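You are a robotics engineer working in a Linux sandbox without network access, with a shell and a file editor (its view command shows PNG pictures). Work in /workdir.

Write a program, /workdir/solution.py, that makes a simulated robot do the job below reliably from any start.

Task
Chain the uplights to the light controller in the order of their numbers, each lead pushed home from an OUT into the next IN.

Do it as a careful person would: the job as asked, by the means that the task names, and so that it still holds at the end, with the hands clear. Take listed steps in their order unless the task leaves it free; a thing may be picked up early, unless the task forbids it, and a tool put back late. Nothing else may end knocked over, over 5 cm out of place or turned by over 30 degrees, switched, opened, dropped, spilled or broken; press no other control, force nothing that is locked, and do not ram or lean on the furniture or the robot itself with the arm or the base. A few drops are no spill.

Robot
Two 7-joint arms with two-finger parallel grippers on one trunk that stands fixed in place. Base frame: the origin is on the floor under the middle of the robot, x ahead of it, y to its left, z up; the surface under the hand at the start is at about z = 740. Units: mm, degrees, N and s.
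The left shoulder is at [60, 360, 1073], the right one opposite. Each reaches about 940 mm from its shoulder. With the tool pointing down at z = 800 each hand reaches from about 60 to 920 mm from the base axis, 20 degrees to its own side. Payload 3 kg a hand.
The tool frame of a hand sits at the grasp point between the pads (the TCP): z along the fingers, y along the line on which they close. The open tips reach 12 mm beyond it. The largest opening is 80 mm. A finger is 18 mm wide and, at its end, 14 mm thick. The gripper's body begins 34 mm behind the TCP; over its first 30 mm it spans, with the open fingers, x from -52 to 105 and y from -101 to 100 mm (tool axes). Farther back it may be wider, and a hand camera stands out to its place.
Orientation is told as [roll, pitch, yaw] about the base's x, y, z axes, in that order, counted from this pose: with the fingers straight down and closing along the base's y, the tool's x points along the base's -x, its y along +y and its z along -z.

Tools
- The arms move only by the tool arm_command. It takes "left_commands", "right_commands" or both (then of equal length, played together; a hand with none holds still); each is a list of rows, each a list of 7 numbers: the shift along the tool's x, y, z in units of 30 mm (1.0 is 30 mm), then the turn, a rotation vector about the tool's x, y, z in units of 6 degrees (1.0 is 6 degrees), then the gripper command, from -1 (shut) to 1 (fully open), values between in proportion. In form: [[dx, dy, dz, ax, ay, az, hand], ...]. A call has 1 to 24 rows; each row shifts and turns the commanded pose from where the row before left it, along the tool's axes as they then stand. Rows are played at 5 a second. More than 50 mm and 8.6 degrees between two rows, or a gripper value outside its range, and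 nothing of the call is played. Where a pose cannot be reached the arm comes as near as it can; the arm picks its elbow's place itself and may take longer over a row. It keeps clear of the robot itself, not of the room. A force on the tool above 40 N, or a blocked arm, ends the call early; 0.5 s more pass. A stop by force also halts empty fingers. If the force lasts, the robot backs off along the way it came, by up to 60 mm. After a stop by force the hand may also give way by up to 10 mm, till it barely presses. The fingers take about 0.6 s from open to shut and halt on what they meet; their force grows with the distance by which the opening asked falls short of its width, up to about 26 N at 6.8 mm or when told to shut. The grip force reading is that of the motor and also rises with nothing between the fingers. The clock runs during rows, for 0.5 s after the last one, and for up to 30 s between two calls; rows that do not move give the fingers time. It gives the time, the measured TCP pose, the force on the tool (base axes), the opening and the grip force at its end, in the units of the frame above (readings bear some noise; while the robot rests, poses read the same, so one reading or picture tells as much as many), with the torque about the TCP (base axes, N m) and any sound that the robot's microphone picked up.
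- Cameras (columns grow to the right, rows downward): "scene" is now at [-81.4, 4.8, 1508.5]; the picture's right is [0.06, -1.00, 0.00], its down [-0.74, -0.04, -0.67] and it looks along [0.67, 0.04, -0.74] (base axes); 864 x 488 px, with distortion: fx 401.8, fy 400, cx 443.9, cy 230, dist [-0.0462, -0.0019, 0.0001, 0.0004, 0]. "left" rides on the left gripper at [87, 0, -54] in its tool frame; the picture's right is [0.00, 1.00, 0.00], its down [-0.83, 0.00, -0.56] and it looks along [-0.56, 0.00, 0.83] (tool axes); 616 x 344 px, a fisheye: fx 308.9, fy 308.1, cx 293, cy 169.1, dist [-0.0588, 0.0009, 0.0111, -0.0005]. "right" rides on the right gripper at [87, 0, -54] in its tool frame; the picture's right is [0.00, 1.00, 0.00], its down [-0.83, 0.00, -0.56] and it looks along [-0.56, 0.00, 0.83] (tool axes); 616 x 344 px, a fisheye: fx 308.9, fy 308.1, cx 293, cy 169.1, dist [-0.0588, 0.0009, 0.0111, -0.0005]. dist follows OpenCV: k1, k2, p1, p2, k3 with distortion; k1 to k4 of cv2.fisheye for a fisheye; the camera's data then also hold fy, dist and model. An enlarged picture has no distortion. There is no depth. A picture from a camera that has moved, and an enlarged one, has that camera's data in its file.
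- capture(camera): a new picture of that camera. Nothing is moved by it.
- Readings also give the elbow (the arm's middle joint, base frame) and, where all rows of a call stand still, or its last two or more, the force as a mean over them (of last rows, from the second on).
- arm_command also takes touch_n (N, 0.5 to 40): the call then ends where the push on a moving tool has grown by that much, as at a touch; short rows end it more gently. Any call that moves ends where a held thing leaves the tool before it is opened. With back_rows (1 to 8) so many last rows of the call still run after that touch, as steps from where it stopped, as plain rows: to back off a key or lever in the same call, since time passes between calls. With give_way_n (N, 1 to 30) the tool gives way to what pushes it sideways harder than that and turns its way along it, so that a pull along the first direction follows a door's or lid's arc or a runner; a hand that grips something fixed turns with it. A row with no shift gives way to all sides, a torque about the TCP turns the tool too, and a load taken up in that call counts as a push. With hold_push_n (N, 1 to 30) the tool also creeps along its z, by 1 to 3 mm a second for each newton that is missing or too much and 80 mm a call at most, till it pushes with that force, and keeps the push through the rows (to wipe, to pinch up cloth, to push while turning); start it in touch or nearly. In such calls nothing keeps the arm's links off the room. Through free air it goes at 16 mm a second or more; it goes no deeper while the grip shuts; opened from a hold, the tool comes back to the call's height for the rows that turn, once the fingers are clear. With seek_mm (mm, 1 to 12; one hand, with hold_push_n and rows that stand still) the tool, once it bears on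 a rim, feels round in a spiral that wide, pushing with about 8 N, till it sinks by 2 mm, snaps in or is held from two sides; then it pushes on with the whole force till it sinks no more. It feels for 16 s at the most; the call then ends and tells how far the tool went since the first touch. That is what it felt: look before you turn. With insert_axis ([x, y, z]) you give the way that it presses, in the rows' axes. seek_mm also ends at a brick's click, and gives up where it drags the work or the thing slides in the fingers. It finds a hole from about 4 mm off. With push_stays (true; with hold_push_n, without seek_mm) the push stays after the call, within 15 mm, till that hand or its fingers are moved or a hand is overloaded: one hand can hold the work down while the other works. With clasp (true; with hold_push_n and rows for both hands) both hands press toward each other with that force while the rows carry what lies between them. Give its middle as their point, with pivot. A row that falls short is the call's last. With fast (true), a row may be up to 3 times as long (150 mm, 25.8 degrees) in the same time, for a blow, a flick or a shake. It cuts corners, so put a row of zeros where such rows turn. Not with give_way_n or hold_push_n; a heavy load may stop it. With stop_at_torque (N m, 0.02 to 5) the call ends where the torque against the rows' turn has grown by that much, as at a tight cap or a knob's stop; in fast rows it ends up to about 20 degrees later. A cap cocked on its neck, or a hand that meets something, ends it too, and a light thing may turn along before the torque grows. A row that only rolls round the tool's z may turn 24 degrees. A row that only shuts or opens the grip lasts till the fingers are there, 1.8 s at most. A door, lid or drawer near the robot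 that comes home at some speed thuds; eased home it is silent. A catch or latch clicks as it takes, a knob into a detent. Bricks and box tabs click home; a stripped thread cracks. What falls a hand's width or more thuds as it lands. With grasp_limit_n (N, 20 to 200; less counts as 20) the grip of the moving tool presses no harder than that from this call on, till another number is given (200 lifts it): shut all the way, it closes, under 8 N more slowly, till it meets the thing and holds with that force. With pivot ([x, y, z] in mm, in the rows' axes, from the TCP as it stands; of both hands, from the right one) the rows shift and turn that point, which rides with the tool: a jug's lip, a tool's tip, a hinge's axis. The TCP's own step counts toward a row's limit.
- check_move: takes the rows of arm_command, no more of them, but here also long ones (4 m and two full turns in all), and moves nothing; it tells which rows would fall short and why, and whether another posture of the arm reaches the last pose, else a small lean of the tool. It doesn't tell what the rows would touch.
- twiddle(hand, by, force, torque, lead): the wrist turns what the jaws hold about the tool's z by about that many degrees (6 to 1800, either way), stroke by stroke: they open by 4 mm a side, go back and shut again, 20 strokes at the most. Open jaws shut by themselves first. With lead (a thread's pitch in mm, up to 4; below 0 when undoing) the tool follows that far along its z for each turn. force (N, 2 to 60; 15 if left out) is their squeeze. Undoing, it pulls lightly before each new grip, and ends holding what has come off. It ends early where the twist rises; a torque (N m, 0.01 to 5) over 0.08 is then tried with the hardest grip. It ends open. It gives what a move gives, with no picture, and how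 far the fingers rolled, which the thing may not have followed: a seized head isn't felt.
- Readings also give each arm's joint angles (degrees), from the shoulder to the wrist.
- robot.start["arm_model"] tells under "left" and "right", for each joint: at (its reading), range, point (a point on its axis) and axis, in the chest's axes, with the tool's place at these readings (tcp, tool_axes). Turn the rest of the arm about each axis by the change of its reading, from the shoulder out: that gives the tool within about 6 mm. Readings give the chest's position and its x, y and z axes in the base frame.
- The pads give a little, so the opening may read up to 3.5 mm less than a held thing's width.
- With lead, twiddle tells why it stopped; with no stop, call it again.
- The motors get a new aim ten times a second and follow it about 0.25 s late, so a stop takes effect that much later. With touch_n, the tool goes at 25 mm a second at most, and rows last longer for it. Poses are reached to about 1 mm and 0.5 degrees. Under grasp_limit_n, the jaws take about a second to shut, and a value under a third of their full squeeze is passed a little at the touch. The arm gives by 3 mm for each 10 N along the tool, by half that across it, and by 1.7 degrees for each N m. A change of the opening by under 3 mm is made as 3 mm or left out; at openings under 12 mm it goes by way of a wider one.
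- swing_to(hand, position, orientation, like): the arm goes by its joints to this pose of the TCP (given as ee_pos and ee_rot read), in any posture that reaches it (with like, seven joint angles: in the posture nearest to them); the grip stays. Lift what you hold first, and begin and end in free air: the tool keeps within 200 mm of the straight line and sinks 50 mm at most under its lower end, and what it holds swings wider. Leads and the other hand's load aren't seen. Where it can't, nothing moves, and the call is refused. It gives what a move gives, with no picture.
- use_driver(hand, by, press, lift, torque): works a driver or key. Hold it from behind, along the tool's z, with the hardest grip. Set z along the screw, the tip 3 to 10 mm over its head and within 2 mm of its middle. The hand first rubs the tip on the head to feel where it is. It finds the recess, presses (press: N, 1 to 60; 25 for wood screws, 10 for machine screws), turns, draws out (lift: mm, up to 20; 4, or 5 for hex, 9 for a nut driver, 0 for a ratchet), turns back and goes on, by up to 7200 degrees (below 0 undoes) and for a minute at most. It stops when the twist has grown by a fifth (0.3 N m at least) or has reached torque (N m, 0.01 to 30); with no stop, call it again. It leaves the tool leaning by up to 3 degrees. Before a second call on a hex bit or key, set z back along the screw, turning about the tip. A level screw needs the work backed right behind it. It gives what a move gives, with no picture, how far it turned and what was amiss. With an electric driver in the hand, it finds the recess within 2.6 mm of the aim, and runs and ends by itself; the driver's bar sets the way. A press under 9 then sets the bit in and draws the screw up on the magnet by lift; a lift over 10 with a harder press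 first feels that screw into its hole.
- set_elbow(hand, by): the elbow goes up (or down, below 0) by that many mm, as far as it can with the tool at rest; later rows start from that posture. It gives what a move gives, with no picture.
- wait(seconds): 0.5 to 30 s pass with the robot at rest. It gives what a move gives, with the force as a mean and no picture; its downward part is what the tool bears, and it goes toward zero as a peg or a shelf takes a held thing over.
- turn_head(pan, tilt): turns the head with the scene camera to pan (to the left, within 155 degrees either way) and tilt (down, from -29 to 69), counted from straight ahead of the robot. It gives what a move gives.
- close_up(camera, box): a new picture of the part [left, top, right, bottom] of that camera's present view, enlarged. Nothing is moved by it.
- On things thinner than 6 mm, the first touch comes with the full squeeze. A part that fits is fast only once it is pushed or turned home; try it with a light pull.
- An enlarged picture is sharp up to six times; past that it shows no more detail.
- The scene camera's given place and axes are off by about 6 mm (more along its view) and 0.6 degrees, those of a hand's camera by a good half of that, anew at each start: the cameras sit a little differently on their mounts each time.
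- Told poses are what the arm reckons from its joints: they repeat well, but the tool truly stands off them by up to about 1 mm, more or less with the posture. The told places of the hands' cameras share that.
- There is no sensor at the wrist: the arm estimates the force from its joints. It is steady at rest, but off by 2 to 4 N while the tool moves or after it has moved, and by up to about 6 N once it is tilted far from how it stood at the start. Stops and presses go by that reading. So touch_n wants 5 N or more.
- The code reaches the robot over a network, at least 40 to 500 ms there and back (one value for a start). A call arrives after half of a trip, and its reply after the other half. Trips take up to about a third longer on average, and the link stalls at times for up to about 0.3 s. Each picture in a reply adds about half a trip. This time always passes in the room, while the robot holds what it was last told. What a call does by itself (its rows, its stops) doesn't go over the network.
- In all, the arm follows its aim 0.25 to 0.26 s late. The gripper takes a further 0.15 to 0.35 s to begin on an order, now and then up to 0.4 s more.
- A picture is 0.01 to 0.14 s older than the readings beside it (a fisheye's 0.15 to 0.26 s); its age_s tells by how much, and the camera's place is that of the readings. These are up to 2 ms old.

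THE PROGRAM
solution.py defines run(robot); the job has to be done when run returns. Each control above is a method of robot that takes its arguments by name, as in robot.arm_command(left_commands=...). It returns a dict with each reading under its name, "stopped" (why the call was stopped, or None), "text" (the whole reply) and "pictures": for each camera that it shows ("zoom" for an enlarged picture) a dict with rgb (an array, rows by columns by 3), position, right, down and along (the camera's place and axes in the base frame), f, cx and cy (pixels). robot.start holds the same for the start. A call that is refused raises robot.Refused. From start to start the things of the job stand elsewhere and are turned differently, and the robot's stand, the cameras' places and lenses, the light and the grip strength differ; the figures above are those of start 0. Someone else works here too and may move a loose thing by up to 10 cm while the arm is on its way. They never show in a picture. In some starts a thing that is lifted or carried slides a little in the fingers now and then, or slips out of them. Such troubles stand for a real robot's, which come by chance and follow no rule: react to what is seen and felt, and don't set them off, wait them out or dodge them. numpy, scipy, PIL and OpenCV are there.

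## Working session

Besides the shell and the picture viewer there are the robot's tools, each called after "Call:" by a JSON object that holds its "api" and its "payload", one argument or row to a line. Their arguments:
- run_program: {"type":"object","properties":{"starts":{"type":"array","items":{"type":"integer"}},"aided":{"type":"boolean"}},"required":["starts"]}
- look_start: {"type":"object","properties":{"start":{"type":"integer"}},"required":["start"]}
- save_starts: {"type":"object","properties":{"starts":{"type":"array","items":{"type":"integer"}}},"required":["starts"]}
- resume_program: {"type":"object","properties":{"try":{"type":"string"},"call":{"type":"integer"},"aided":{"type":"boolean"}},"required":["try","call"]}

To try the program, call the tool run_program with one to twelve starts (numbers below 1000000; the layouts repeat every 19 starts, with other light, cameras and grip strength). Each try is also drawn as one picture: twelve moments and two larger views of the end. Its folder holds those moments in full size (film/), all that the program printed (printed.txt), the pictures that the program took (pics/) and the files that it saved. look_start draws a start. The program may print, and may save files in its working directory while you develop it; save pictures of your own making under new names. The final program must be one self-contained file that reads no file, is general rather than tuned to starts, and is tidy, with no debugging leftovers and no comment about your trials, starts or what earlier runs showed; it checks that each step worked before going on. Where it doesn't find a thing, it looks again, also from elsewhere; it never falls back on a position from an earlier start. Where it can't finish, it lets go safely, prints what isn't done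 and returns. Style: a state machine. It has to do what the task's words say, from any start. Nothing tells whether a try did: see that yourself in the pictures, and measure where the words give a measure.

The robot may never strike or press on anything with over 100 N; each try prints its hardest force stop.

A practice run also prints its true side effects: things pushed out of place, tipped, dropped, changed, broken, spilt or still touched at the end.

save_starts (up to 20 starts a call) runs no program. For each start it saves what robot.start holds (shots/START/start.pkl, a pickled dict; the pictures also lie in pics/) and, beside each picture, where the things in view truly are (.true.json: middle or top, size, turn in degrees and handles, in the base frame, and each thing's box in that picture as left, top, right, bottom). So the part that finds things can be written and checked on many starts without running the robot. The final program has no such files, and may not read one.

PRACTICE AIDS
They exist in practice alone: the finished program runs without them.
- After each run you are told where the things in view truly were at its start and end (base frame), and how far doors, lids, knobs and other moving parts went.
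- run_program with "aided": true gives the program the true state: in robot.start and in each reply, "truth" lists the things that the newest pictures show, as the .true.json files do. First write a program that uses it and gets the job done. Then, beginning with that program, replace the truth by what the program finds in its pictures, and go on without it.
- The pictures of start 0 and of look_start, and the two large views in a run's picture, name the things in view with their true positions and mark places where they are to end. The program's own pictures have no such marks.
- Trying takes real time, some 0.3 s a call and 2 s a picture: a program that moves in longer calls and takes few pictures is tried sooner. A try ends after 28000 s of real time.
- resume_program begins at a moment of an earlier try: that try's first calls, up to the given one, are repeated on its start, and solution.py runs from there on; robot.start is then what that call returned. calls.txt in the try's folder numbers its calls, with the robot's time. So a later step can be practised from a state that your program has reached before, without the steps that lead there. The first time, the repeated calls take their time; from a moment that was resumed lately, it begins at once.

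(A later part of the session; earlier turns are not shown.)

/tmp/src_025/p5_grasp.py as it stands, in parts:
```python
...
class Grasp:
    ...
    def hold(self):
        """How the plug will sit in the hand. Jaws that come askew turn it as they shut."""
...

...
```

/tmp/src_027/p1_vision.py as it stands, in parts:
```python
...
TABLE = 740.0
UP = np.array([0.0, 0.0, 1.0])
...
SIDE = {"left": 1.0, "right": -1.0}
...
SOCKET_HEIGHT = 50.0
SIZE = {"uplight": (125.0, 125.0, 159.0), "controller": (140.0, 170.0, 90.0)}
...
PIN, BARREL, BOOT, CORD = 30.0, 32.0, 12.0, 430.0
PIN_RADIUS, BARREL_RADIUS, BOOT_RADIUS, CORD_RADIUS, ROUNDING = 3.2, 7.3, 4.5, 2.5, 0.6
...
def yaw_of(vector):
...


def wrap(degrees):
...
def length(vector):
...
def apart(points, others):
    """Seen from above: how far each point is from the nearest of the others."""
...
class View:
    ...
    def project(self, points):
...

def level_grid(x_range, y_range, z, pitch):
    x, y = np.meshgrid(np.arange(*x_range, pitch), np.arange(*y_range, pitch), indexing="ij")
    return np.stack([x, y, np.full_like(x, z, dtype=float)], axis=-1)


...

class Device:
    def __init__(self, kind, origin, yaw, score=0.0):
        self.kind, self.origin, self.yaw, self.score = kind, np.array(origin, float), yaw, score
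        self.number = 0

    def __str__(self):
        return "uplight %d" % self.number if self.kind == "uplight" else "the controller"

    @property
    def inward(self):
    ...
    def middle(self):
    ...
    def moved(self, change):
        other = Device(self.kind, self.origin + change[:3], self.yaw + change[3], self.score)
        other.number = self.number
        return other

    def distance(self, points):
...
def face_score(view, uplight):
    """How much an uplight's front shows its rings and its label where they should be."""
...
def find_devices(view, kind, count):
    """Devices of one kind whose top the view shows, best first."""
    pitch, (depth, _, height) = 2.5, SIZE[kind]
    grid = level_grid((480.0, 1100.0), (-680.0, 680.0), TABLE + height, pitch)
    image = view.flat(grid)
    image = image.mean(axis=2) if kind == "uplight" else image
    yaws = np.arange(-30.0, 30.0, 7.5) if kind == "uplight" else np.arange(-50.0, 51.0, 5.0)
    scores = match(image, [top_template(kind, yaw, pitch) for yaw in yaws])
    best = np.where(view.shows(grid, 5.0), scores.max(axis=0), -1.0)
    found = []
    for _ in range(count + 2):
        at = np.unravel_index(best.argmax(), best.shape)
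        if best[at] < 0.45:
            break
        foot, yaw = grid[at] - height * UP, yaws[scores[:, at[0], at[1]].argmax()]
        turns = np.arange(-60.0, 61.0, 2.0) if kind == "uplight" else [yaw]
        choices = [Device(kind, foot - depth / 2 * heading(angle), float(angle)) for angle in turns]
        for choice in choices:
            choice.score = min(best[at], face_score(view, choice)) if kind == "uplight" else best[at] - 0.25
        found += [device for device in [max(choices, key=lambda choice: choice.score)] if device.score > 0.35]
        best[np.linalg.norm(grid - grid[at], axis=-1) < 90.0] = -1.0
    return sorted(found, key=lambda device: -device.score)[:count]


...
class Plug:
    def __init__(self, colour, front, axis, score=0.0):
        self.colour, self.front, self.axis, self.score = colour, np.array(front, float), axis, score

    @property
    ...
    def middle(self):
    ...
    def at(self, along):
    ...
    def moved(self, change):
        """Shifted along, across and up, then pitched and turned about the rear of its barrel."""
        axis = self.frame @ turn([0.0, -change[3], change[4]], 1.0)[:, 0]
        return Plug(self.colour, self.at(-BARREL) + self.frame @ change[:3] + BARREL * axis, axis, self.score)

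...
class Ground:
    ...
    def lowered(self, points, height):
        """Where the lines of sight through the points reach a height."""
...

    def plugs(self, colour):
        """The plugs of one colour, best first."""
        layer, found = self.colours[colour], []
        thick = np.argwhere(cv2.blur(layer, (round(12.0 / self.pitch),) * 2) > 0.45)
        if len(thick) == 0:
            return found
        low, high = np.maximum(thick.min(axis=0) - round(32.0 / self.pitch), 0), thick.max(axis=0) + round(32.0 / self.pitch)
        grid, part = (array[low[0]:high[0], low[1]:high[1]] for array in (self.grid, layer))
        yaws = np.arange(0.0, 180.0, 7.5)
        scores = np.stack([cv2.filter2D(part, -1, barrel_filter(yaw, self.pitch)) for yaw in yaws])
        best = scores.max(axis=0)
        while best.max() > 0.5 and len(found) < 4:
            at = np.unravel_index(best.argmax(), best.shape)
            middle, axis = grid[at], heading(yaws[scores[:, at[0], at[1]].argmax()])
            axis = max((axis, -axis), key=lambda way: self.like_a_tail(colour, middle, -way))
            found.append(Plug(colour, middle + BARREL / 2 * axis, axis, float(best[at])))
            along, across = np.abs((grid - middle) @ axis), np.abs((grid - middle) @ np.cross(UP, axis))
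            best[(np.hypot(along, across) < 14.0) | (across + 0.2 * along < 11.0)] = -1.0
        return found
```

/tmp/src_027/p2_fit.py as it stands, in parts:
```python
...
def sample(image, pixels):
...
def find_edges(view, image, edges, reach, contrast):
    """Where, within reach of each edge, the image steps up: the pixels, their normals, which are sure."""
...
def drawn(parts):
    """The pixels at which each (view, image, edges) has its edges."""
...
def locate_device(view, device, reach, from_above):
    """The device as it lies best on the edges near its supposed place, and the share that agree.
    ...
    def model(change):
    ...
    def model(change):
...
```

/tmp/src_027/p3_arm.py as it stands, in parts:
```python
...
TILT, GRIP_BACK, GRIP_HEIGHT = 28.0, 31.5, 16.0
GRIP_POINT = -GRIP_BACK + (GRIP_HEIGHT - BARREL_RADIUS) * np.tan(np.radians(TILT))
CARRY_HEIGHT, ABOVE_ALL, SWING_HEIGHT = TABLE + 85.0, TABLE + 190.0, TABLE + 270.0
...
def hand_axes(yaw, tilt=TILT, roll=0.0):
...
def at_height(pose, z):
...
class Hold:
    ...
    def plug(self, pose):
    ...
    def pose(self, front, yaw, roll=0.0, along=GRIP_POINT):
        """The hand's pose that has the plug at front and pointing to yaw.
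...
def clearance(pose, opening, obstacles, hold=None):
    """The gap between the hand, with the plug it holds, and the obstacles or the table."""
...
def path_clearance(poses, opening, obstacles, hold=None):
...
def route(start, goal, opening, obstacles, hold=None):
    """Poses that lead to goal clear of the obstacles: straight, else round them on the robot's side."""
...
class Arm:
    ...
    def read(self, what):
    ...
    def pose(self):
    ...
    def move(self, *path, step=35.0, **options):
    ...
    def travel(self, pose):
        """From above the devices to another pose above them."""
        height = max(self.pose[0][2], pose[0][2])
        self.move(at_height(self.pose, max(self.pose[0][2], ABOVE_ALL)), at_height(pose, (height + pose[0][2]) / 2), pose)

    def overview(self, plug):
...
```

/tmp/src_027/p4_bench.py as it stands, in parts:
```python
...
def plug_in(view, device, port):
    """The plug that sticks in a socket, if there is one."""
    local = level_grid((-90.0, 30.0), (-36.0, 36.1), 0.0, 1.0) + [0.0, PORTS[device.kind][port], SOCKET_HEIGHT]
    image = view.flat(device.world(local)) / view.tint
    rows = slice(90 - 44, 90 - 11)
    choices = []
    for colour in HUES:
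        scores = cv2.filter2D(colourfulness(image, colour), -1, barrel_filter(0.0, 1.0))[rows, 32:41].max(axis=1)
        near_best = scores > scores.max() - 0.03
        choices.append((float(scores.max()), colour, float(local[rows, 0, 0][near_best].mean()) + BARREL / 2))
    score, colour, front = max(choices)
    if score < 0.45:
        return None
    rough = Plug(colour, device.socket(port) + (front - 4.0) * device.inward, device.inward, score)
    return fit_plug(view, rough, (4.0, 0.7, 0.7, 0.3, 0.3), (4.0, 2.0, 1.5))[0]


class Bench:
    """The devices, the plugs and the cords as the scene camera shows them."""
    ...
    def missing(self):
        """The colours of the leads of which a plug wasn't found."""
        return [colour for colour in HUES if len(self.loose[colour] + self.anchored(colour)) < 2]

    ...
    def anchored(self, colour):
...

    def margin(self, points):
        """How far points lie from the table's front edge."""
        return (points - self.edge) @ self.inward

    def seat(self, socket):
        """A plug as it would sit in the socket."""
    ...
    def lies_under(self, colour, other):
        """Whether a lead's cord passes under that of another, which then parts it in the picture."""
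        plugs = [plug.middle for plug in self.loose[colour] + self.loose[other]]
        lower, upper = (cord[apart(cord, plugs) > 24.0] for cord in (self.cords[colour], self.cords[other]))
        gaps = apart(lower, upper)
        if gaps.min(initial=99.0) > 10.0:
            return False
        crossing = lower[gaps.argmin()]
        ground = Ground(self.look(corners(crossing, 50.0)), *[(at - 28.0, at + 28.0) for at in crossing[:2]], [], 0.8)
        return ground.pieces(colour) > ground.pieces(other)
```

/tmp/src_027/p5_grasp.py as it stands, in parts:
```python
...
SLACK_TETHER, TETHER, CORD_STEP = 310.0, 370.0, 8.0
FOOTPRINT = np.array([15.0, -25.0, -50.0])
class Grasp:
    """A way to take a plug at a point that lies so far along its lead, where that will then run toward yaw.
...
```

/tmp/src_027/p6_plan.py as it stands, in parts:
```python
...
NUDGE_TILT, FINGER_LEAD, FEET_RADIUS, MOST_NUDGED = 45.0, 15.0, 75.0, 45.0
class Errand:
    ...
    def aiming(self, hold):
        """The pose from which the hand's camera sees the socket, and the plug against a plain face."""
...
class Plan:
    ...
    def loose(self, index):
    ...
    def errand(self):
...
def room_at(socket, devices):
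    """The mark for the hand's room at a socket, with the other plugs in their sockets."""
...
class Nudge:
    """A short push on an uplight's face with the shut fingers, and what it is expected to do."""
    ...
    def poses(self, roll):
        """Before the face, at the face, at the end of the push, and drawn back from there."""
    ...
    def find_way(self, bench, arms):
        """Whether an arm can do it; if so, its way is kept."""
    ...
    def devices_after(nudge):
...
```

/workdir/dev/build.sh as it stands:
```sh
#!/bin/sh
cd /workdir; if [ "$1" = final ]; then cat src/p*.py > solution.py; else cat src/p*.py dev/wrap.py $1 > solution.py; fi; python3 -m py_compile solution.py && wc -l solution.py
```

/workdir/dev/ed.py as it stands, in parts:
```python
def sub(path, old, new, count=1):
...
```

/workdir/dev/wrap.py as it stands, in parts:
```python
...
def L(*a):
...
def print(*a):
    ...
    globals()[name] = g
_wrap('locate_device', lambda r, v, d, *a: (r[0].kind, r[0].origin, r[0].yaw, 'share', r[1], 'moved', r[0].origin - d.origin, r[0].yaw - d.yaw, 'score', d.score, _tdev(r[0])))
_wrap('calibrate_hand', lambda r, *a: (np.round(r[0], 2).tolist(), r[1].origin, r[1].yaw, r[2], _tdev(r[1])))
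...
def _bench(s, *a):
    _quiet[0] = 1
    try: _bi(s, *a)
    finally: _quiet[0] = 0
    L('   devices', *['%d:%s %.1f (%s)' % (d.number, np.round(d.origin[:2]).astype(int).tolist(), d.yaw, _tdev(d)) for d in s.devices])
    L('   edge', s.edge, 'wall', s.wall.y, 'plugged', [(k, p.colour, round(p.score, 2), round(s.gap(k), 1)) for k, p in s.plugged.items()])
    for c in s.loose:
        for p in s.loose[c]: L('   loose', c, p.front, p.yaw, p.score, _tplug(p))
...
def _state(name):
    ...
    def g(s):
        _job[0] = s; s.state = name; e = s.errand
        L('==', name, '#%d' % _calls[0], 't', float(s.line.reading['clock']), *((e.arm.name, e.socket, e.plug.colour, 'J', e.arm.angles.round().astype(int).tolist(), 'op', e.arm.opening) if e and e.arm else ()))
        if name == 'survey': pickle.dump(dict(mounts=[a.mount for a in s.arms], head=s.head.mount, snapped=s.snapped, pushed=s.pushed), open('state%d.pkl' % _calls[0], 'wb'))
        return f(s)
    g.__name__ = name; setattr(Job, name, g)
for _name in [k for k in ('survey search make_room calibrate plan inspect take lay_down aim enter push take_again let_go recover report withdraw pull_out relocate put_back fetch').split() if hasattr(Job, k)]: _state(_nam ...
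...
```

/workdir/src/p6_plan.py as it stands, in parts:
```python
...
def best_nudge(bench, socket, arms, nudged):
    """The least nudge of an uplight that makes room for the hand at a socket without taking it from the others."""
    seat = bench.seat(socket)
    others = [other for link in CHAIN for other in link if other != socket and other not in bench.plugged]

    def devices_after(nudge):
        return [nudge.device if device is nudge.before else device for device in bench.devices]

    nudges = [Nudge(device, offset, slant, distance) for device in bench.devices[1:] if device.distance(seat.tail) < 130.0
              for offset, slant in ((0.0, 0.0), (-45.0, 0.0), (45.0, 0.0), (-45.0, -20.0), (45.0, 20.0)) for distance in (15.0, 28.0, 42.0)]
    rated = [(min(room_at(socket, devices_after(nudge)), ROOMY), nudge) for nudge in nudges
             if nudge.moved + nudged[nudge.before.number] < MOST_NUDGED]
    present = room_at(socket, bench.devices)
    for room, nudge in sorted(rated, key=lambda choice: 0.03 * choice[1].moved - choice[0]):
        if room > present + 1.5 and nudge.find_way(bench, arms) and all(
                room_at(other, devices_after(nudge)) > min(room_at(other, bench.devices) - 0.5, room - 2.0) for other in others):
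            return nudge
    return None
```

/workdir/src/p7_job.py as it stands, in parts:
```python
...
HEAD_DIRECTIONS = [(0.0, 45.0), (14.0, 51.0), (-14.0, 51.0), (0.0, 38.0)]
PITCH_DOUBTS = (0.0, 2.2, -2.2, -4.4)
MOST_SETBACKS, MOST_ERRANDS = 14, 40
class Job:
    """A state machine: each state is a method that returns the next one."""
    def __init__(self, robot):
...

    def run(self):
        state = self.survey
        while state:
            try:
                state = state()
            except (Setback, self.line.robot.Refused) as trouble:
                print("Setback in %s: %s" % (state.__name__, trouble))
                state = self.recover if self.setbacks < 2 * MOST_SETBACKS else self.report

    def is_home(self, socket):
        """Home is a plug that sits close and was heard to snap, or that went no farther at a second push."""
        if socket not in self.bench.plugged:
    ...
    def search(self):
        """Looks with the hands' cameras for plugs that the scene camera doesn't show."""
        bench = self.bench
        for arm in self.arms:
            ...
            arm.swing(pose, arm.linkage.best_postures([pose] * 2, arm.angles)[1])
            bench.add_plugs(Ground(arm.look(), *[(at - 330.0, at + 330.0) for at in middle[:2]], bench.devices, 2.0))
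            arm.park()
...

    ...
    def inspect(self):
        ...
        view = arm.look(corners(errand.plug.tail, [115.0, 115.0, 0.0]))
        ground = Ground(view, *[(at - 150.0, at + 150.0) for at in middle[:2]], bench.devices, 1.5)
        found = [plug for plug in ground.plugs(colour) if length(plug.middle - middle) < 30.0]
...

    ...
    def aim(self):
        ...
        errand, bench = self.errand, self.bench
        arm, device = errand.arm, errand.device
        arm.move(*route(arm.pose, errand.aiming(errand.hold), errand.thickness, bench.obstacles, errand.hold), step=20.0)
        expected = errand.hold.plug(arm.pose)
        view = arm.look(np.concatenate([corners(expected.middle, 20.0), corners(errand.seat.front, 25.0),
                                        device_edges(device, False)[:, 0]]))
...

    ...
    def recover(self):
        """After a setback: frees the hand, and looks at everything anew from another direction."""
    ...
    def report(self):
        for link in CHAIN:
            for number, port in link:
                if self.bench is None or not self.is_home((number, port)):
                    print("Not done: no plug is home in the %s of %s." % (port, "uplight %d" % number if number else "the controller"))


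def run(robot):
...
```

```bash
cd /workdir && awk 'length>120 {print FILENAME":"FNR": "length}' src/*.py | wc -l; awk 'length>120 {print FILENAME":"FNR": "$0}' src/*.py; ls runs/027_start50 | head -20; ls runs/027_start50/pics | head; tail -3 runs/027_start50/calls.txt | cut -c1-200
```

```text
42
src/p1_vision.py:136:         scores.append(sum(cv2.filter2D(layer, -1, part) for layer, part in zip(layers, cv2.split(template / length(template)))))
src/p1_vision.py:249:     grid = level_grid(*[(at - reach - 60.0, at + reach + 60.0) for at in uplight.middle[:2]], TABLE + SIZE["uplight"][2], 2.5)
src/p1_vision.py:355:         return {colour: self.lowered(self.grid[layer > 0.4], TABLE + CORD_RADIUS) for colour, layer in self.colours.items()}
src/p1_vision.py:360:             height = np.interp(apart(points, [plug.tail for plug in plugged]), (40.0, 200.0, 300.0), (SOCKET_HEIGHT, 22.0, CORD_RADIUS))
src/p1_vision.py:383:         low, high = np.maximum(thick.min(axis=0) - round(32.0 / self.pitch), 0), thick.max(axis=0) + round(32.0 / self.pitch)
src/p2_fit.py:83:         pixels, normals, sure = map(np.concatenate, zip(*[find_edges(*part, reach, contrast) for part in model(change)]))
src/p2_fit.py:104:         bright, dark = (sample(view.bright, view.project(shifts + edges[:, 0] + side * edges[:, 2])) for side in (1, -1))
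src/p2_fit.py:118:     return max((locate_device(view, found.moved([*(farther * sight), 0.0]), 3.0, True) for farther in np.arange(-36.0, 28.0, 9.0)),
src/p2_fit.py:131:     rough = least_squares(lambda change: np.append((drawn(model(change)) - pixels)[::8] / 4.0, change / slack), 0 * slack, x_scale=slack).x
src/p2_fit.py:196:     """The plug between the fingers, which may have slid or tipped from its supposed place, and the share that agrees."""
src/p3_arm.py:135:     """The roll about the plug's axis that lets the hand past the obstacles, the twist it has room for, and a mark for that room."""
src/p3_arm.py:137:     entry, half_in, home = ([clearance(hold.pose(seat.at(along), seat.yaw, roll), 2 * BARREL_RADIUS, obstacles) for roll in rolls]
src/p3_arm.py:141:         least = np.minimum(entry, minimum_filter1d(np.minimum(half_in, home), 2 * reach + 1, mode="constant", cval=-99.0))
src/p3_arm.py:169:         return (position, frame @ self.tool[1]), points[3], np.hstack([np.cross(axes, position - points) / 300.0, axes]).T
src/p3_arm.py:356:         self.move(at_height(self.pose, max(self.pose[0][2], ABOVE_ALL)), at_height(pose, (height + pose[0][2]) / 2), pose)
src/p5_grasp.py:49:             poses.append((self.point + nod @ (self.pose[0] - self.point) - back * ahead + rise * UP, nod @ self.pose[1]))
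src/p5_grasp.py:53:         """The distance from the way on which the fingers come down to the nearest of these points, below 0 within it."""
src/p5_grasp.py:84:     proper = [Grasp(plug, plug.at(GRIP_POINT), GRIP_POINT, plug.yaw + skew, TILT, 0.0, 0.0) for skew in (0.0, -10.0, 10.0, -20.0, 20.0)]
src/p5_grasp.py:88:     places += [(cord[i], -BARREL - BOOT - CORD_STEP * i, yaw_of(cord[i - 1] - cord[i + 1]), 7.0 + 0.3 * i) for i in range(1, len(cord) - 1)]
src/p5_grasp.py:89:     return proper + [Grasp(plug, *place, tilt, flip, cost) for *place, cost in places for flip in (0.0, 180.0) for tilt in (0.0, TILT)]
src/p5_grasp.py:110:     """A grasped plug as it would lie best: near its place, on bare table, off a zone, within its cord's reach of the anchors.
src/p5_grasp.py:115:     fronts = level_grid((-300.0, 301.0), (-330.0, 331.0), TABLE + BARREL_RADIUS, 15.0).reshape(-1, 3) + plug.front * [1.0, 1.0, 0.0]
src/p5_grasp.py:120:     others = [other.middle for plugs in bench.loose.values() for other in plugs if length(other.middle - plug.middle) > 20.0]
src/p5_grasp.py:121:     for points, room, stretch in ((np.concatenate(list(cords.values())), 50.0, FOOTPRINT), (zone, 60.0, FOOTPRINT), (others, 50.0, (-90.0, -130.0))):
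src/p5_grasp.py:122:         costs += np.maximum(room - np.min([apart(fronts + along * axis, points) for along in stretch], axis=0), 0.0) ** 2 / 200.0
src/p6_plan.py:54:         poses = [hold.pose(self.device.world([-back, across, height]), self.device.yaw) for back in (85.0, 105.0, 130.0, 160.0)]
src/p6_plan.py:69:         return [self.aiming(hold)] + [hold.pose(self.seat.front, self.seat.yaw, self.roll + side * self.twist) for side in (-1, 1)]
src/p6_plan.py:76:         taking = [] if self.socket in self.bench.plugged else [at_height(pose, ABOVE_ALL), pose, at_height(pose, CARRY_HEIGHT)]
src/p6_plan.py:115:         taut = apart(self.grasp.point - np.outer(slides, self.plug.axis), self.anchors[0]) > TETHER - self.grasp.cord_taken
src/p6_plan.py:149:         offset = sum(plug.front[1] for plug in bench.loose[colour] + bench.anchored(colour)) - sum(bench.seat(socket).front[1] for socket in link)
src/p6_plan.py:187:         return next(other for other in self.bench.loose[plug.colour] + self.bench.anchored(plug.colour) if other is not plug)
src/p6_plan.py:208:         """The plug and the socket to go on with: the other plug is to stay in its cord's reach, and clear of that cord."""
src/p6_plan.py:240:     seats = {other: Plug(None, devices[other[0]].socket(other[1]), devices[other[0]].inward) for link in CHAIN for other in link}
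src/p6_plan.py:264:         return [(point - (FINGER_LEAD + back) * device.inward, hand_axes(device.yaw, NUDGE_TILT, roll)) for point, device, back in (
src/p6_plan.py:273:         poses = max((self.poses(roll) for roll in (0.0, -20.0, 20.0)), key=lambda path: min(path_clearance(path, 0.0, others), 9.0))
src/p6_plan.py:291:     nudges = [Nudge(device, offset, slant, distance) for device in bench.devices[1:] if device.distance(seat.tail) < 130.0
src/p6_plan.py:292:               for offset, slant in ((0.0, 0.0), (-45.0, 0.0), (45.0, 0.0), (-45.0, -20.0), (45.0, 20.0)) for distance in (15.0, 28.0, 42.0)]
src/p6_plan.py:298:                 room_at(other, devices_after(nudge)) > min(room_at(other, bench.devices) - 0.5, room - 2.0) for other in others):
src/p7_job.py:43:         self.bench = Bench(self.head, HEAD_DIRECTIONS[self.setbacks % len(HEAD_DIRECTIONS)], self.bench and self.bench.area)
src/p7_job.py:56:             for yaw, rise in np.array(((-15.0, 55.0), (40.0, 55.0), (40.0, 32.0), (-15.0, 32.0))) * [SIDE[arm.name], 1.0]:
src/p7_job.py:182:         arm.move(*route(arm.pose, errand.aiming(errand.hold), errand.thickness, bench.obstacles, errand.hold), step=20.0)
src/p7_job.py:289:                     print("Not done: no plug is home in the %s of %s." % (port, "uplight %d" % number if number else "the controller"))
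calls.txt
film
film.png
log.txt
pics
printed.txt
solution.py
state0.pkl
state108.pkl
state149.pkl
state179.pkl
state206.pkl
state233.pkl
state261.pkl
state33.pkl
state59.pkl
state92.pkl
v1.jpg
v1.pkl
v10.jpg
000_left.json
000_left.png
000_right.json
000_right.png
000_scene.json
000_scene.png
004_scene.json
004_scene.png
005_zoom.json
005_zoom.png
263 517.7 s swing_to
264 517.9 s close_up
265 520.0 s close_up
```

```bash
cd /workdir && cp -r src /tmp/src_028 && cat dev/ed.py && python3 - <<'EOF'
def rep(f, a, b):
    p='src/'+f; s=open(p).read()
    assert s.count(a)==1,(f,a,s.count(a))
    open(p,'w').write(s.replace(a,b))
f='p1_vision.py'
rep(f,'''        scores.append(sum(cv2.filter2D(layer, -1, part) for layer, part in zip(layers, cv2.split(template / length(template)))))
''','''        parts = cv2.split(template / length(template))
        scores.append(sum(cv2.filter2D(layer, -1, part) for layer, part in zip(layers, parts)))
''')
rep(f,'''    def __init__(self, kind, origin, yaw, score=0.0):
        self.kind, self.origin, self.yaw, self.score = kind, np.array(origin, float), yaw, score
        self.number = 0
''','''    def __init__(self, kind, origin, yaw, number=0):
        self.kind, self.origin, self.yaw, self.number = kind, np.array(origin, float), yaw, number
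''')
rep(f,'''        other = Device(self.kind, self.origin + change[:3], self.yaw + change[3], self.score)
        other.number = self.number
        return other
''','''        """Shifted along the base's axes, then turned."""
        return Device(self.kind, self.origin + change[:3], self.yaw + change[3], self.number)
''')
rep(f,'''        for choice in choices:
            choice.score = min(best[at], face_score(view, choice)) if kind == "uplight" else best[at] - 0.25
        found += [device for device in [max(choices, key=lambda choice: choice.score)] if device.score > 0.35]
        best[np.linalg.norm(grid - grid[at], axis=-1) < 90.0] = -1.0
    return sorted(found, key=lambda device: -device.score)[:count]
''','''        marks = [min(best[at], face_score(view, device)) if kind == "uplight" else best[at] - 0.25
                 for device in choices]
        found.append((max(marks), choices[int(np.argmax(marks))]))
        best[np.linalg.norm(grid - grid[at], axis=-1) < 90.0] = -1.0
    return [device for mark, device in sorted(found, key=lambda choice: -choice[0]) if mark > 0.35][:count]
''')
rep(f,'''    grid = level_grid(*[(at - reach - 60.0, at + reach + 60.0) for at in uplight.middle[:2]], TABLE + SIZE["uplight"][2], 2.5)
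''','''    grid = level_grid(*square(uplight.middle, reach + 60.0), TABLE + SIZE["uplight"][2], 2.5)
''')
rep(f,'''def level_grid(x_range''','''def square(middle, half):
    """The ranges of x and y round a point."""
    return [(at - half, at + half) for at in middle[:2]]


def level_grid(x_range''')
rep(f,'''    def __init__(self, colour, front, axis, score=0.0):
        self.colour, self.front, self.axis, self.score = colour, np.array(front, float), axis, score
''','''    def __init__(self, colour, front, axis):
        self.colour, self.front, self.axis = colour, np.array(front, float), axis
''')
rep(f,'''BARREL * axis, axis, self.score)''','''BARREL * axis, axis)''')
rep(f,'''middle + BARREL / 2 * axis, axis, float(best[at])))''','''middle + BARREL / 2 * axis, axis))''')
rep(f,'''        return {colour: self.lowered(self.grid[layer > 0.4], TABLE + CORD_RADIUS) for colour, layer in self.colours.items()}
''','''        return {colour: self.lowered(self.grid[layer > 0.4], TABLE + CORD_RADIUS)
                for colour, layer in self.colours.items()}
''')
rep(f,'''            height = np.interp(apart(points, [plug.tail for plug in plugged]), (40.0, 200.0, 300.0), (SOCKET_HEIGHT, 22.0, CORD_RADIUS))
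''','''            distance = apart(points, [plug.tail for plug in plugged])
            height = np.interp(distance, (40.0, 200.0, 300.0), (SOCKET_HEIGHT, 22.0, CORD_RADIUS))
''')
rep(f,'''        low, high = np.maximum(thick.min(axis=0) - round(32.0 / self.pitch), 0), thick.max(axis=0) + round(32.0 / self.pitch)
''','''        border = round(32.0 / self.pitch)
        low, high = np.maximum(thick.min(axis=0) - border, 0), thick.max(axis=0) + border
''')

f='p2_fit.py'
rep(f,'''        pixels, normals, sure = map(np.concatenate, zip(*[find_edges(*part, reach, contrast) for part in model(change)]))
''','''        found = [find_edges(*part, reach, contrast) for part in model(change)]
        pixels, normals, sure = map(np.concatenate, zip(*found))
''')
rep(f,'''        bright, dark = (sample(view.bright, view.project(shifts + edges[:, 0] + side * edges[:, 2])) for side in (1, -1))
''','''        bright, dark = (sample(view.bright, view.project(shifts + edges[:, 0] + side * edges[:, 2]))
                        for side in (1, -1))
''')
rep(f,'''    return max((locate_device(view, found.moved([*(farther * sight), 0.0]), 3.0, True) for farther in np.arange(-36.0, 28.0, 9.0)),
               key=lambda choice: choice[1])[0]
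''','''    choices = [locate_device(view, found.moved([*(farther * sight), 0.0]), 3.0, True)
               for farther in np.arange(-36.0, 28.0, 9.0)]
    return max(choices, key=lambda choice: choice[1])[0]
''')
rep(f,'''    rough = least_squares(lambda change: np.append((drawn(model(change)) - pixels)[::8] / 4.0, change / slack), 0 * slack, x_scale=slack).x
''','''    rough = least_squares(lambda change: np.append((drawn(model(change)) - pixels)[::8] / 4.0, change / slack),
                          np.zeros(len(slack)), x_scale=slack).x
''')
rep(f,'''"""The plug between the fingers, which may have slid or tipped from its supposed place, and the share that agrees."""''',
 '''"""The plug between the fingers, which may have slid or tipped, and the share of its outline that agrees."""''')

f='p3_arm.py'
rep(f,'''    """The roll about the plug's axis that lets the hand past the obstacles, the twist it has room for, and a mark for that room."""
    rolls = np.arange(-54.0, 55.0, 1.5)
    entry, half_in, home = ([clearance(hold.pose(seat.at(along), seat.yaw, roll), 2 * BARREL_RADIUS, obstacles) for roll in rolls]
                            for along in (-34.0, -15.0, 0.0))
    choices = []
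    for reach in range(1, 9):
        least = np.minimum(entry, minimum_filter1d(np.minimum(half_in, home), 2 * reach + 1, mode="constant", cval=-99.0))
''','''    """The roll about the plug's axis that lets the hand past the obstacles, the room to twist, and a mark for it."""
    rolls = np.arange(-54.0, 55.0, 1.5)
    entry, half_in, home = ([clearance(hold.pose(seat.at(along), seat.yaw, roll), 2 * BARREL_RADIUS, obstacles)
                             for roll in rolls] for along in (-34.0, -15.0, 0.0))
    choices = []
    for reach in range(1, 9):
        twisting = minimum_filter1d(np.minimum(half_in, home), 2 * reach + 1, mode="constant", cval=-99.0)
        least = np.minimum(entry, twisting)
''')
rep(f,'''        return (position, frame @ self.tool[1]), points[3], np.hstack([np.cross(axes, position - points) / 300.0, axes]).T
''','''        jacobian = np.hstack([np.cross(axes, position - points) / 300.0, axes]).T
        return (position, frame @ self.tool[1]), points[3], jacobian
''')
rep(f,'''        height = max(self.pose[0][2], pose[0][2])
        self.move(at_height(self.pose, max(self.pose[0][2], ABOVE_ALL)), at_height(pose, (height + pose[0][2]) / 2), pose)
''','''        now, then = self.pose[0][2], pose[0][2]
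        self.move(at_height(self.pose, max(now, ABOVE_ALL)), at_height(pose, (max(now, then) + then) / 2), pose)
''')

f='p4_bench.py'
rep(f,'''device.inward, device.inward, score)''','''device.inward, device.inward)''')
rep(f,'''*[(at - 28.0, at + 28.0) for at in crossing[:2]], [], 0.8)''','''*square(crossing, 28.0), [], 0.8)''')

f='p5_grasp.py'
rep(f,'''            poses.append((self.point + nod @ (self.pose[0] - self.point) - back * ahead + rise * UP, nod @ self.pose[1]))
''','''            position = self.point + nod @ (self.pose[0] - self.point) - back * ahead + rise * UP
            poses.append((position, nod @ self.pose[1]))
''')
rep(f,'''"""The distance from the way on which the fingers come down to the nearest of these points, below 0 within it."""''',
 '''"""How far the nearest of these points is from the fingers' way down, below 0 within it."""''')
rep(f,'''    proper = [Grasp(plug, plug.at(GRIP_POINT), GRIP_POINT, plug.yaw + skew, TILT, 0.0, 0.0) for skew in (0.0, -10.0, 10.0, -20.0, 20.0)]
''','''    proper = [Grasp(plug, plug.at(GRIP_POINT), GRIP_POINT, plug.yaw + skew, TILT, 0.0, 0.0)
              for skew in (0.0, -10.0, 10.0, -20.0, 20.0)]
''')
rep(f,'''yaw_of(cord[i - 1] - cord[i + 1]), 7.0 + 0.3 * i) for i in range(1, len(cord) - 1)]
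    return proper + [Grasp(plug, *place, tilt, flip, cost) for *place, cost in places for flip in (0.0, 180.0) for tilt in (0.0, TILT)]
''','''yaw_of(cord[i - 1] - cord[i + 1]), 7.0 + 0.3 * i)
               for i in range(1, len(cord) - 1)]
    return proper + [Grasp(plug, *place, tilt, flip, cost)
                     for *place, cost in places for flip in (0.0, 180.0) for tilt in (0.0, TILT)]
''')
rep(f,'''"""A grasped plug as it would lie best: near its place, on bare table, off a zone, within its cord's reach of the anchors.
''','''"""A grasped plug as it would lie best: near its place, on bare table, off a zone, in reach of the anchors.
''')
rep(f,'''    fronts = level_grid((-300.0, 301.0), (-330.0, 331.0), TABLE + BARREL_RADIUS, 15.0).reshape(-1, 3) + plug.front * [1.0, 1.0, 0.0]
''','''    shifts = level_grid((-300.0, 301.0), (-330.0, 331.0), TABLE + BARREL_RADIUS, 15.0).reshape(-1, 3)
    fronts = shifts + plug.front * [1.0, 1.0, 0.0]
''')
rep(f,'''    others = [other.middle for plugs in bench.loose.values() for other in plugs if length(other.middle - plug.middle) > 20.0]
    for points, room, stretch in ((np.concatenate(list(cords.values())), 50.0, FOOTPRINT), (zone, 60.0, FOOTPRINT), (others, 50.0, (-90.0, -130.0))):
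        costs += np.maximum(room - np.min([apart(fronts + along * axis, points) for along in stretch], axis=0), 0.0) ** 2 / 200.0
''','''    others = [other.middle for plugs in bench.loose.values() for other in plugs
              if length(other.middle - plug.middle) > 20.0]
    for points, room, stretch in ((np.concatenate(list(cords.values())), 50.0, FOOTPRINT),
                                  (zone, 60.0, FOOTPRINT), (others, 50.0, (-90.0, -130.0))):
        gaps = np.min([apart(fronts + along * axis, points) for along in stretch], axis=0)
        costs += np.maximum(room - gaps, 0.0) ** 2 / 200.0
''')

f='p6_plan.py'
rep(f,'''self.device.yaw) for back in (85.0, 105.0, 130.0, 160.0)]''','''self.device.yaw)
                 for back in (85.0, 105.0, 130.0, 160.0)]''')
rep(f,'''        return [self.aiming(hold)] + [hold.pose(self.seat.front, self.seat.yaw, self.roll + side * self.twist) for side in (-1, 1)]
''','''        home = [hold.pose(self.seat.front, self.seat.yaw, self.roll + side * self.twist) for side in (-1, 1)]
        return [self.aiming(hold)] + home
''')
rep(f,'''        taking = [] if self.socket in self.bench.plugged else [at_height(pose, ABOVE_ALL), pose, at_height(pose, CARRY_HEIGHT)]
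''','''        loose = self.socket not in self.bench.plugged
        taking = [at_height(pose, ABOVE_ALL), pose, at_height(pose, CARRY_HEIGHT)] if loose else []
''')
rep(f,'''        taut = apart(self.grasp.point - np.outer(slides, self.plug.axis), self.anchors[0]) > TETHER - self.grasp.cord_taken
        return float(slides[taut].min(initial=200.0))
''','''        spans = apart(self.grasp.point - np.outer(slides, self.plug.axis), self.anchors[0])
        return float(slides[spans > TETHER - self.grasp.cord_taken].min(initial=200.0))
''')
rep(f,'''        offset = sum(plug.front[1] for plug in bench.loose[colour] + bench.anchored(colour)) - sum(bench.seat(socket).front[1] for socket in link)
''','''        offset = (sum(plug.front[1] for plug in bench.plugs(colour))
                  - sum(bench.seat(socket).front[1] for socket in link))
''')
rep(f,'''self.bench.loose[plug.colour] + self.bench.anchored(plug.colour) if other''','''self.bench.plugs(plug.colour) if other''')
rep('p4_bench.py','''if len(self.loose[colour] + self.anchored(colour)) < 2]''','''if len(self.plugs(colour)) < 2]''')
rep('p4_bench.py','''    def margin(self, points):''','''    def plugs(self, colour):
        return self.loose[colour] + self.anchored(colour)

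    def margin(self, points):''')
rep(f,'''"""The plug and the socket to go on with: the other plug is to stay in its cord's reach, and clear of that cord."""''',
 '''"""The plug and the socket to go on with: the other plug is to stay in reach, and clear of the cord."""''')
rep(f,'''devices[other[0]].inward) for link in CHAIN for other in link}''','''devices[other[0]].inward)
             for link in CHAIN for other in link}''')
rep(f,'''        return [(point - (FINGER_LEAD + back) * device.inward, hand_axes(device.yaw, NUDGE_TILT, roll)) for point, device, back in (
            (self.start, self.before, 12.0), (self.start, self.before, 0.0),
            (self.start + self.shift, self.device, 0.0), (self.start + self.shift, self.device, 20.0))]
''','''        end = self.start + self.shift
        stations = ((self.start, self.before, 12.0), (self.start, self.before, 0.0),
                    (end, self.device, 0.0), (end, self.device, 20.0))
        return [(point - (FINGER_LEAD + back) * device.inward, hand_axes(device.yaw, NUDGE_TILT, roll))
                for point, device, back in stations]
''')
rep(f,'''        poses = max((self.poses(roll) for roll in (0.0, -20.0, 20.0)), key=lambda path: min(path_clearance(path, 0.0, others), 9.0))
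''','''        poses = max((self.poses(roll) for roll in (0.0, -20.0, 20.0)),
                    key=lambda path: min(path_clearance(path, 0.0, others), 9.0))
''')
rep(f,'''    nudges = [Nudge(device, offset, slant, distance) for device in bench.devices[1:] if device.distance(seat.tail) < 130.0
              for offset, slant in ((0.0, 0.0), (-45.0, 0.0), (45.0, 0.0), (-45.0, -20.0), (45.0, 20.0)) for distance in (15.0, 28.0, 42.0)]
''','''    def spares_others(nudge, room):
        return all(room_at(other, devices_after(nudge)) > min(room_at(other, bench.devices) - 0.5, room - 2.0)
                   for other in others)

    nudges = [Nudge(device, offset, slant, distance)
              for device in bench.devices[1:] if device.distance(seat.tail) < 130.0
              for offset, slant in ((0.0, 0.0), (-45.0, 0.0), (45.0, 0.0), (-45.0, -20.0), (45.0, 20.0))
              for distance in (15.0, 28.0, 42.0)]
''')
rep(f,'''        if room > present + 1.5 and nudge.find_way(bench, arms) and all(
                room_at(other, devices_after(nudge)) > min(room_at(other, bench.devices) - 0.5, room - 2.0) for other in others):
''','''        if room > present + 1.5 and nudge.find_way(bench, arms) and spares_others(nudge, room):
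''')

f='p7_job.py'
rep(f,'''        self.bench = Bench(self.head, HEAD_DIRECTIONS[self.setbacks % len(HEAD_DIRECTIONS)], self.bench and self.bench.area)
''','''        direction = HEAD_DIRECTIONS[self.setbacks % len(HEAD_DIRECTIONS)]
        self.bench = Bench(self.head, direction, self.bench and self.bench.area)
''')
rep(f,'''            for yaw, rise in np.array(((-15.0, 55.0), (40.0, 55.0), (40.0, 32.0), (-15.0, 32.0))) * [SIDE[arm.name], 1.0]:
''','''            for yaw, rise in np.array(CALIBRATION_SIGHTS) * [SIDE[arm.name], 1.0]:
''')
rep(f,'''PITCH_DOUBTS = ''','''CALIBRATION_SIGHTS = [(-15.0, 55.0), (40.0, 55.0), (40.0, 32.0), (-15.0, 32.0)]
PITCH_DOUBTS = ''')
rep(f,'''        arm, device = errand.arm, errand.device
        arm.move(*route(arm.pose, errand.aiming(errand.hold), errand.thickness, bench.obstacles, errand.hold), step=20.0)
        expected = errand.hold.plug(arm.pose)
''','''        arm, device, hold = errand.arm, errand.device, errand.hold
        arm.move(*route(arm.pose, errand.aiming(hold), errand.thickness, bench.obstacles, hold), step=20.0)
        expected = hold.plug(arm.pose)
''')
rep(f,'''*[(at - 330.0, at + 330.0) for at in middle[:2]]''','''*square(middle, 330.0)''')
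rep(f,'''*[(at - 150.0, at + 150.0) for at in middle[:2]]''','''*square(middle, 150.0)''')
rep(f,'''        for link in CHAIN:
            for number, port in link:
                if self.bench is None or not self.is_home((number, port)):
                    print("Not done: no plug is home in the %s of %s." % (port, "uplight %d" % number if number else "the controller"))
''','''        """Tells what isn't done. This is the last state."""
        for number, port in itertools.chain(*CHAIN):
            if self.bench is None or not self.is_home((number, port)):
                print("Not done: no plug is home in the %s of %s." % (port, device_name(number)))
''')
rep('p1_vision.py','''        return "uplight %d" % self.number if self.kind == "uplight" else "the controller"
''','''        return device_name(self.number)
''')
rep('p1_vision.py','''class Device:
''','''def device_name(number):
    return "uplight %d" % number if number else "the controller"


class Device:
''')
rep(f,'''    def run(self):
        state = self.survey
        while state:
            try:
                state = state()
            except (Setback, self.line.robot.Refused) as trouble:
''','''    def run(self):
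        """Whatever ends a state early, be it a setback, a refusal or a picture that makes no sense, leads to recover."""
        state = self.survey
        while state:
            try:
                state = state()
            except Exception as trouble:
''')
rep(f,'''"""Whatever ends a state early, be it a setback, a refusal or a picture that makes no sense, leads to recover."""''','''"""Whatever ends a state early leads to recover: a setback, a refusal, or a picture that makes no sense."""''')
# dev wrapper: scores are gone
p='dev/wrap.py'; s=open(p).read()
s=s.replace(" 'score', d.score,","").replace(" round(p.score, 2),","").replace(" p.score,","")
s=s.replace("        return f(s)\n","        try: return f(s)\n        except Exception as x:\n            if not isinstance(x, Setback): L(traceback.format_exc())\n            raise\n")
open(p,'w').write(s)
EOF
awk 'length>120 {print FILENAME":"FNR": "$0}' src/*.py; dev/build.sh final; grep -n "score" dev/q1.py dev/sum.sh dev/mkres.py | head; sed -n 1,40p dev/q1.py
```

```text
def sub(path, old, new, count=1):
    s=open('/workdir/src/'+path).read(); assert s.count(old)>=1, (path, old[:60]); open('/workdir/src/'+path,'w').write(s.replace(old,new,count))
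def between(path, a, b, new):
    s=open('/workdir/src/'+path).read(); i=s.index(a); j=s.index(b,i) if b else len(s); open('/workdir/src/'+path,'w').write(s[:i]+new+s[j:])
1918 solution.py
import re,sys,glob,numpy as np
for d in sorted(glob.glob('runs/%s_start*'%sys.argv[1])):
    L=open(d+'/log.txt').read().split('\n'); out=[]; D=[]; last=''; P=None; cur=None
    cal=False
    for l in L:
        if 'calibrate_head' in l: cal=True
        if l.startswith('   errand') or l.startswith('   nudge'): last=' '.join(re.sub(r'\[.*?\]','',l).split()[1:6])
        if l.startswith('   devices') and cal:
            x=np.array(re.findall(r'\d:\[(-?\d+), (-?\d+)\] (-?[\d.]+)',l),float)
            if D:
                j=x-D[-1]; k=np.hypot(j[:,0],j[:,1])
                for i in range(4):
                    if (k[i]>5 or abs(j[i,2])>2.5) and not last.startswith('for'): out.append('dev%d %s after %s'%(i,j[i].round().tolist(),last))
            D.append(x)
        if l.startswith('   fit_held'):
            m=np.array(re.search(r'moved \[(.*?)\]',l).group(1).split(),float); p=float(re.search(r'pitch (\S+)',l).group(1)); s=float(re.search(r'share (\S+)',l).group(1))
            if np.abs(m).max()>3.5 or abs(p)>5 or s<0.7: out.append('held %s p%.0f s%.2f (%s)'%(m.tolist(),p,s,last))
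    gaps=[l for l in L if 'plugged' in l][-1]
    print(d[5:],'gaps',re.findall(r', (-?[\d.]+)\)',gaps),'; '.join(out))
```

```bash
cd /workdir && python3 - <<'EOF'
exec(open('dev/ed.py').read())
sub('p7_job.py','''        while state:
''','''        while state != self.report:
''')
sub('p7_job.py','''else self.report

    def is_home''','''else self.report
        self.report()

    def is_home''')
EOF
dev/build.sh final; sed -n '/^class Job/,/def is_home/p' solution.py
cat dev/o7.py | head -40
```

```text
1919 solution.py
class Job:
    """A state machine: each state is a method that returns the next one."""

    def __init__(self, robot):
        self.line = Line(robot)
        self.head = Head(self.line)
        self.arms = [Arm(self.line, name) for name in HANDS]
        self.bench, self.errand, self.nudge, self.calibrated = None, None, None, False
        self.snapped, self.pushed, self.blocked, self.cramped, self.failed = set(), [], [], [], []
        self.setbacks, self.errands, self.clearings, self.nudged = 0, 0, [0] * len(CHAIN), [0.0] * (len(CHAIN) + 1)

    def run(self):
        """Whatever ends a state early leads to recover: a setback, a refusal, or a picture that makes no sense."""
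        state = self.survey
        while state != self.report:
            try:
                state = state()
            except Exception as trouble:
                print("Setback in %s: %s" % (state.__name__, trouble))
                state = self.recover if self.setbacks < 2 * MOST_SETBACKS else self.report
        self.report()

    def is_home(self, socket):
# offline: play the plan on the saved layouts with ideal moves
import pickle,glob,time,sys
for f in sorted(glob.glob('src/p*.py')): exec(open(f).read())
LAY=pickle.load(open('dev/layouts.pkl','rb'))
class R:
    Refused=KeyError
    start=pickle.load(open('shots/0/start.pkl','rb'))
ims=[]
for i in map(int,sys.argv[1:]):
    S=pickle.load(open('shots/%d/start.pkl'%i,'rb')); v=View(S['pictures']['scene'],np.eye(3),np.zeros(6))
    j=Job(R); b=Bench.__new__(Bench); T=LAY[i][0]
    if len(T)<4: print(i,'incomplete'); continue
    b.devices=[Device(*T[k]) for k in (0,2,1,3)]
    for n,d in enumerate(b.devices): d.number=n
    # lay the picture on the true devices
    f=find_devices(v,'uplight'); 
    if f:
        g=min(f,key=lambda d:length(d.origin-b.devices[2].origin)); sh=b.devices[2].origin-g.origin
        if length(sh)<50: v.remount(np.zeros(6),sh)
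    b.edge,b.inward=table_edge(v,b.devices); b.wall=Wall(v,b.devices,b.edge); b.plugged={}
    O=np.array([d.origin for d in b.devices]); lo,hi=O.min(0)-[380,350,0],O.max(0)+[140,350,0]
    b.ground=Ground(v,(lo[0],hi[0]),(lo[1],hi[1]),b.devices,2.0); b.cords=b.ground.points()
    b.loose={c:[Plug(c,p[1],heading(p[2])) for p in LAY[i][1] if p[0]==c] for c in HUES}
    for c in HUES:
        fp=[p for p in b.ground.plugs(c) if b.margin(p.middle)>0][:2]
        if len(fp)==2: b.loose[c]=fp
    b.lies_under=lambda a,c,i=i: i in (4,6) and not moved
    j.arms[1].keep_off(b.wall); j.bench=b; moved=False
    m=b.devices[1].origin; p=1.9; x0,y0=m[0]-370,m[1]-480
    g=level_grid((x0,x0+480),(y0,y0+1000),744.,p)[::-1,::-1]
    a=np.uint8(np.clip(v.flat(g)/v.tint*1.15,0,255))[:,:,::-1].copy()
    px=lambda q:(int(a.shape[1]-1-(q[1]-y0)/p),int(a.shape[0]-1-(q[0]-x0)/p))
    out=[]; t=time.time()
    try:
      for step in range(14):
        if len(b.plugged)==6: break
        names={id(q):c[0].upper()+str(k+1) for c in HUES for k,q in enumerate(sorted(b.loose[c]+b.anchored(c),key=lambda q:-q.front[1]))}
        e=Plan(b,j.clearings).errand(); was=e.shifting; e.choose_arm(j.arms); c=e.plug.colour; nm=names[id(e.plug)]
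        cord=cord_from(e.plug,b.cords[c])
        try: e.choose_grasp(cord,np.zeros((0,3)),[])
```

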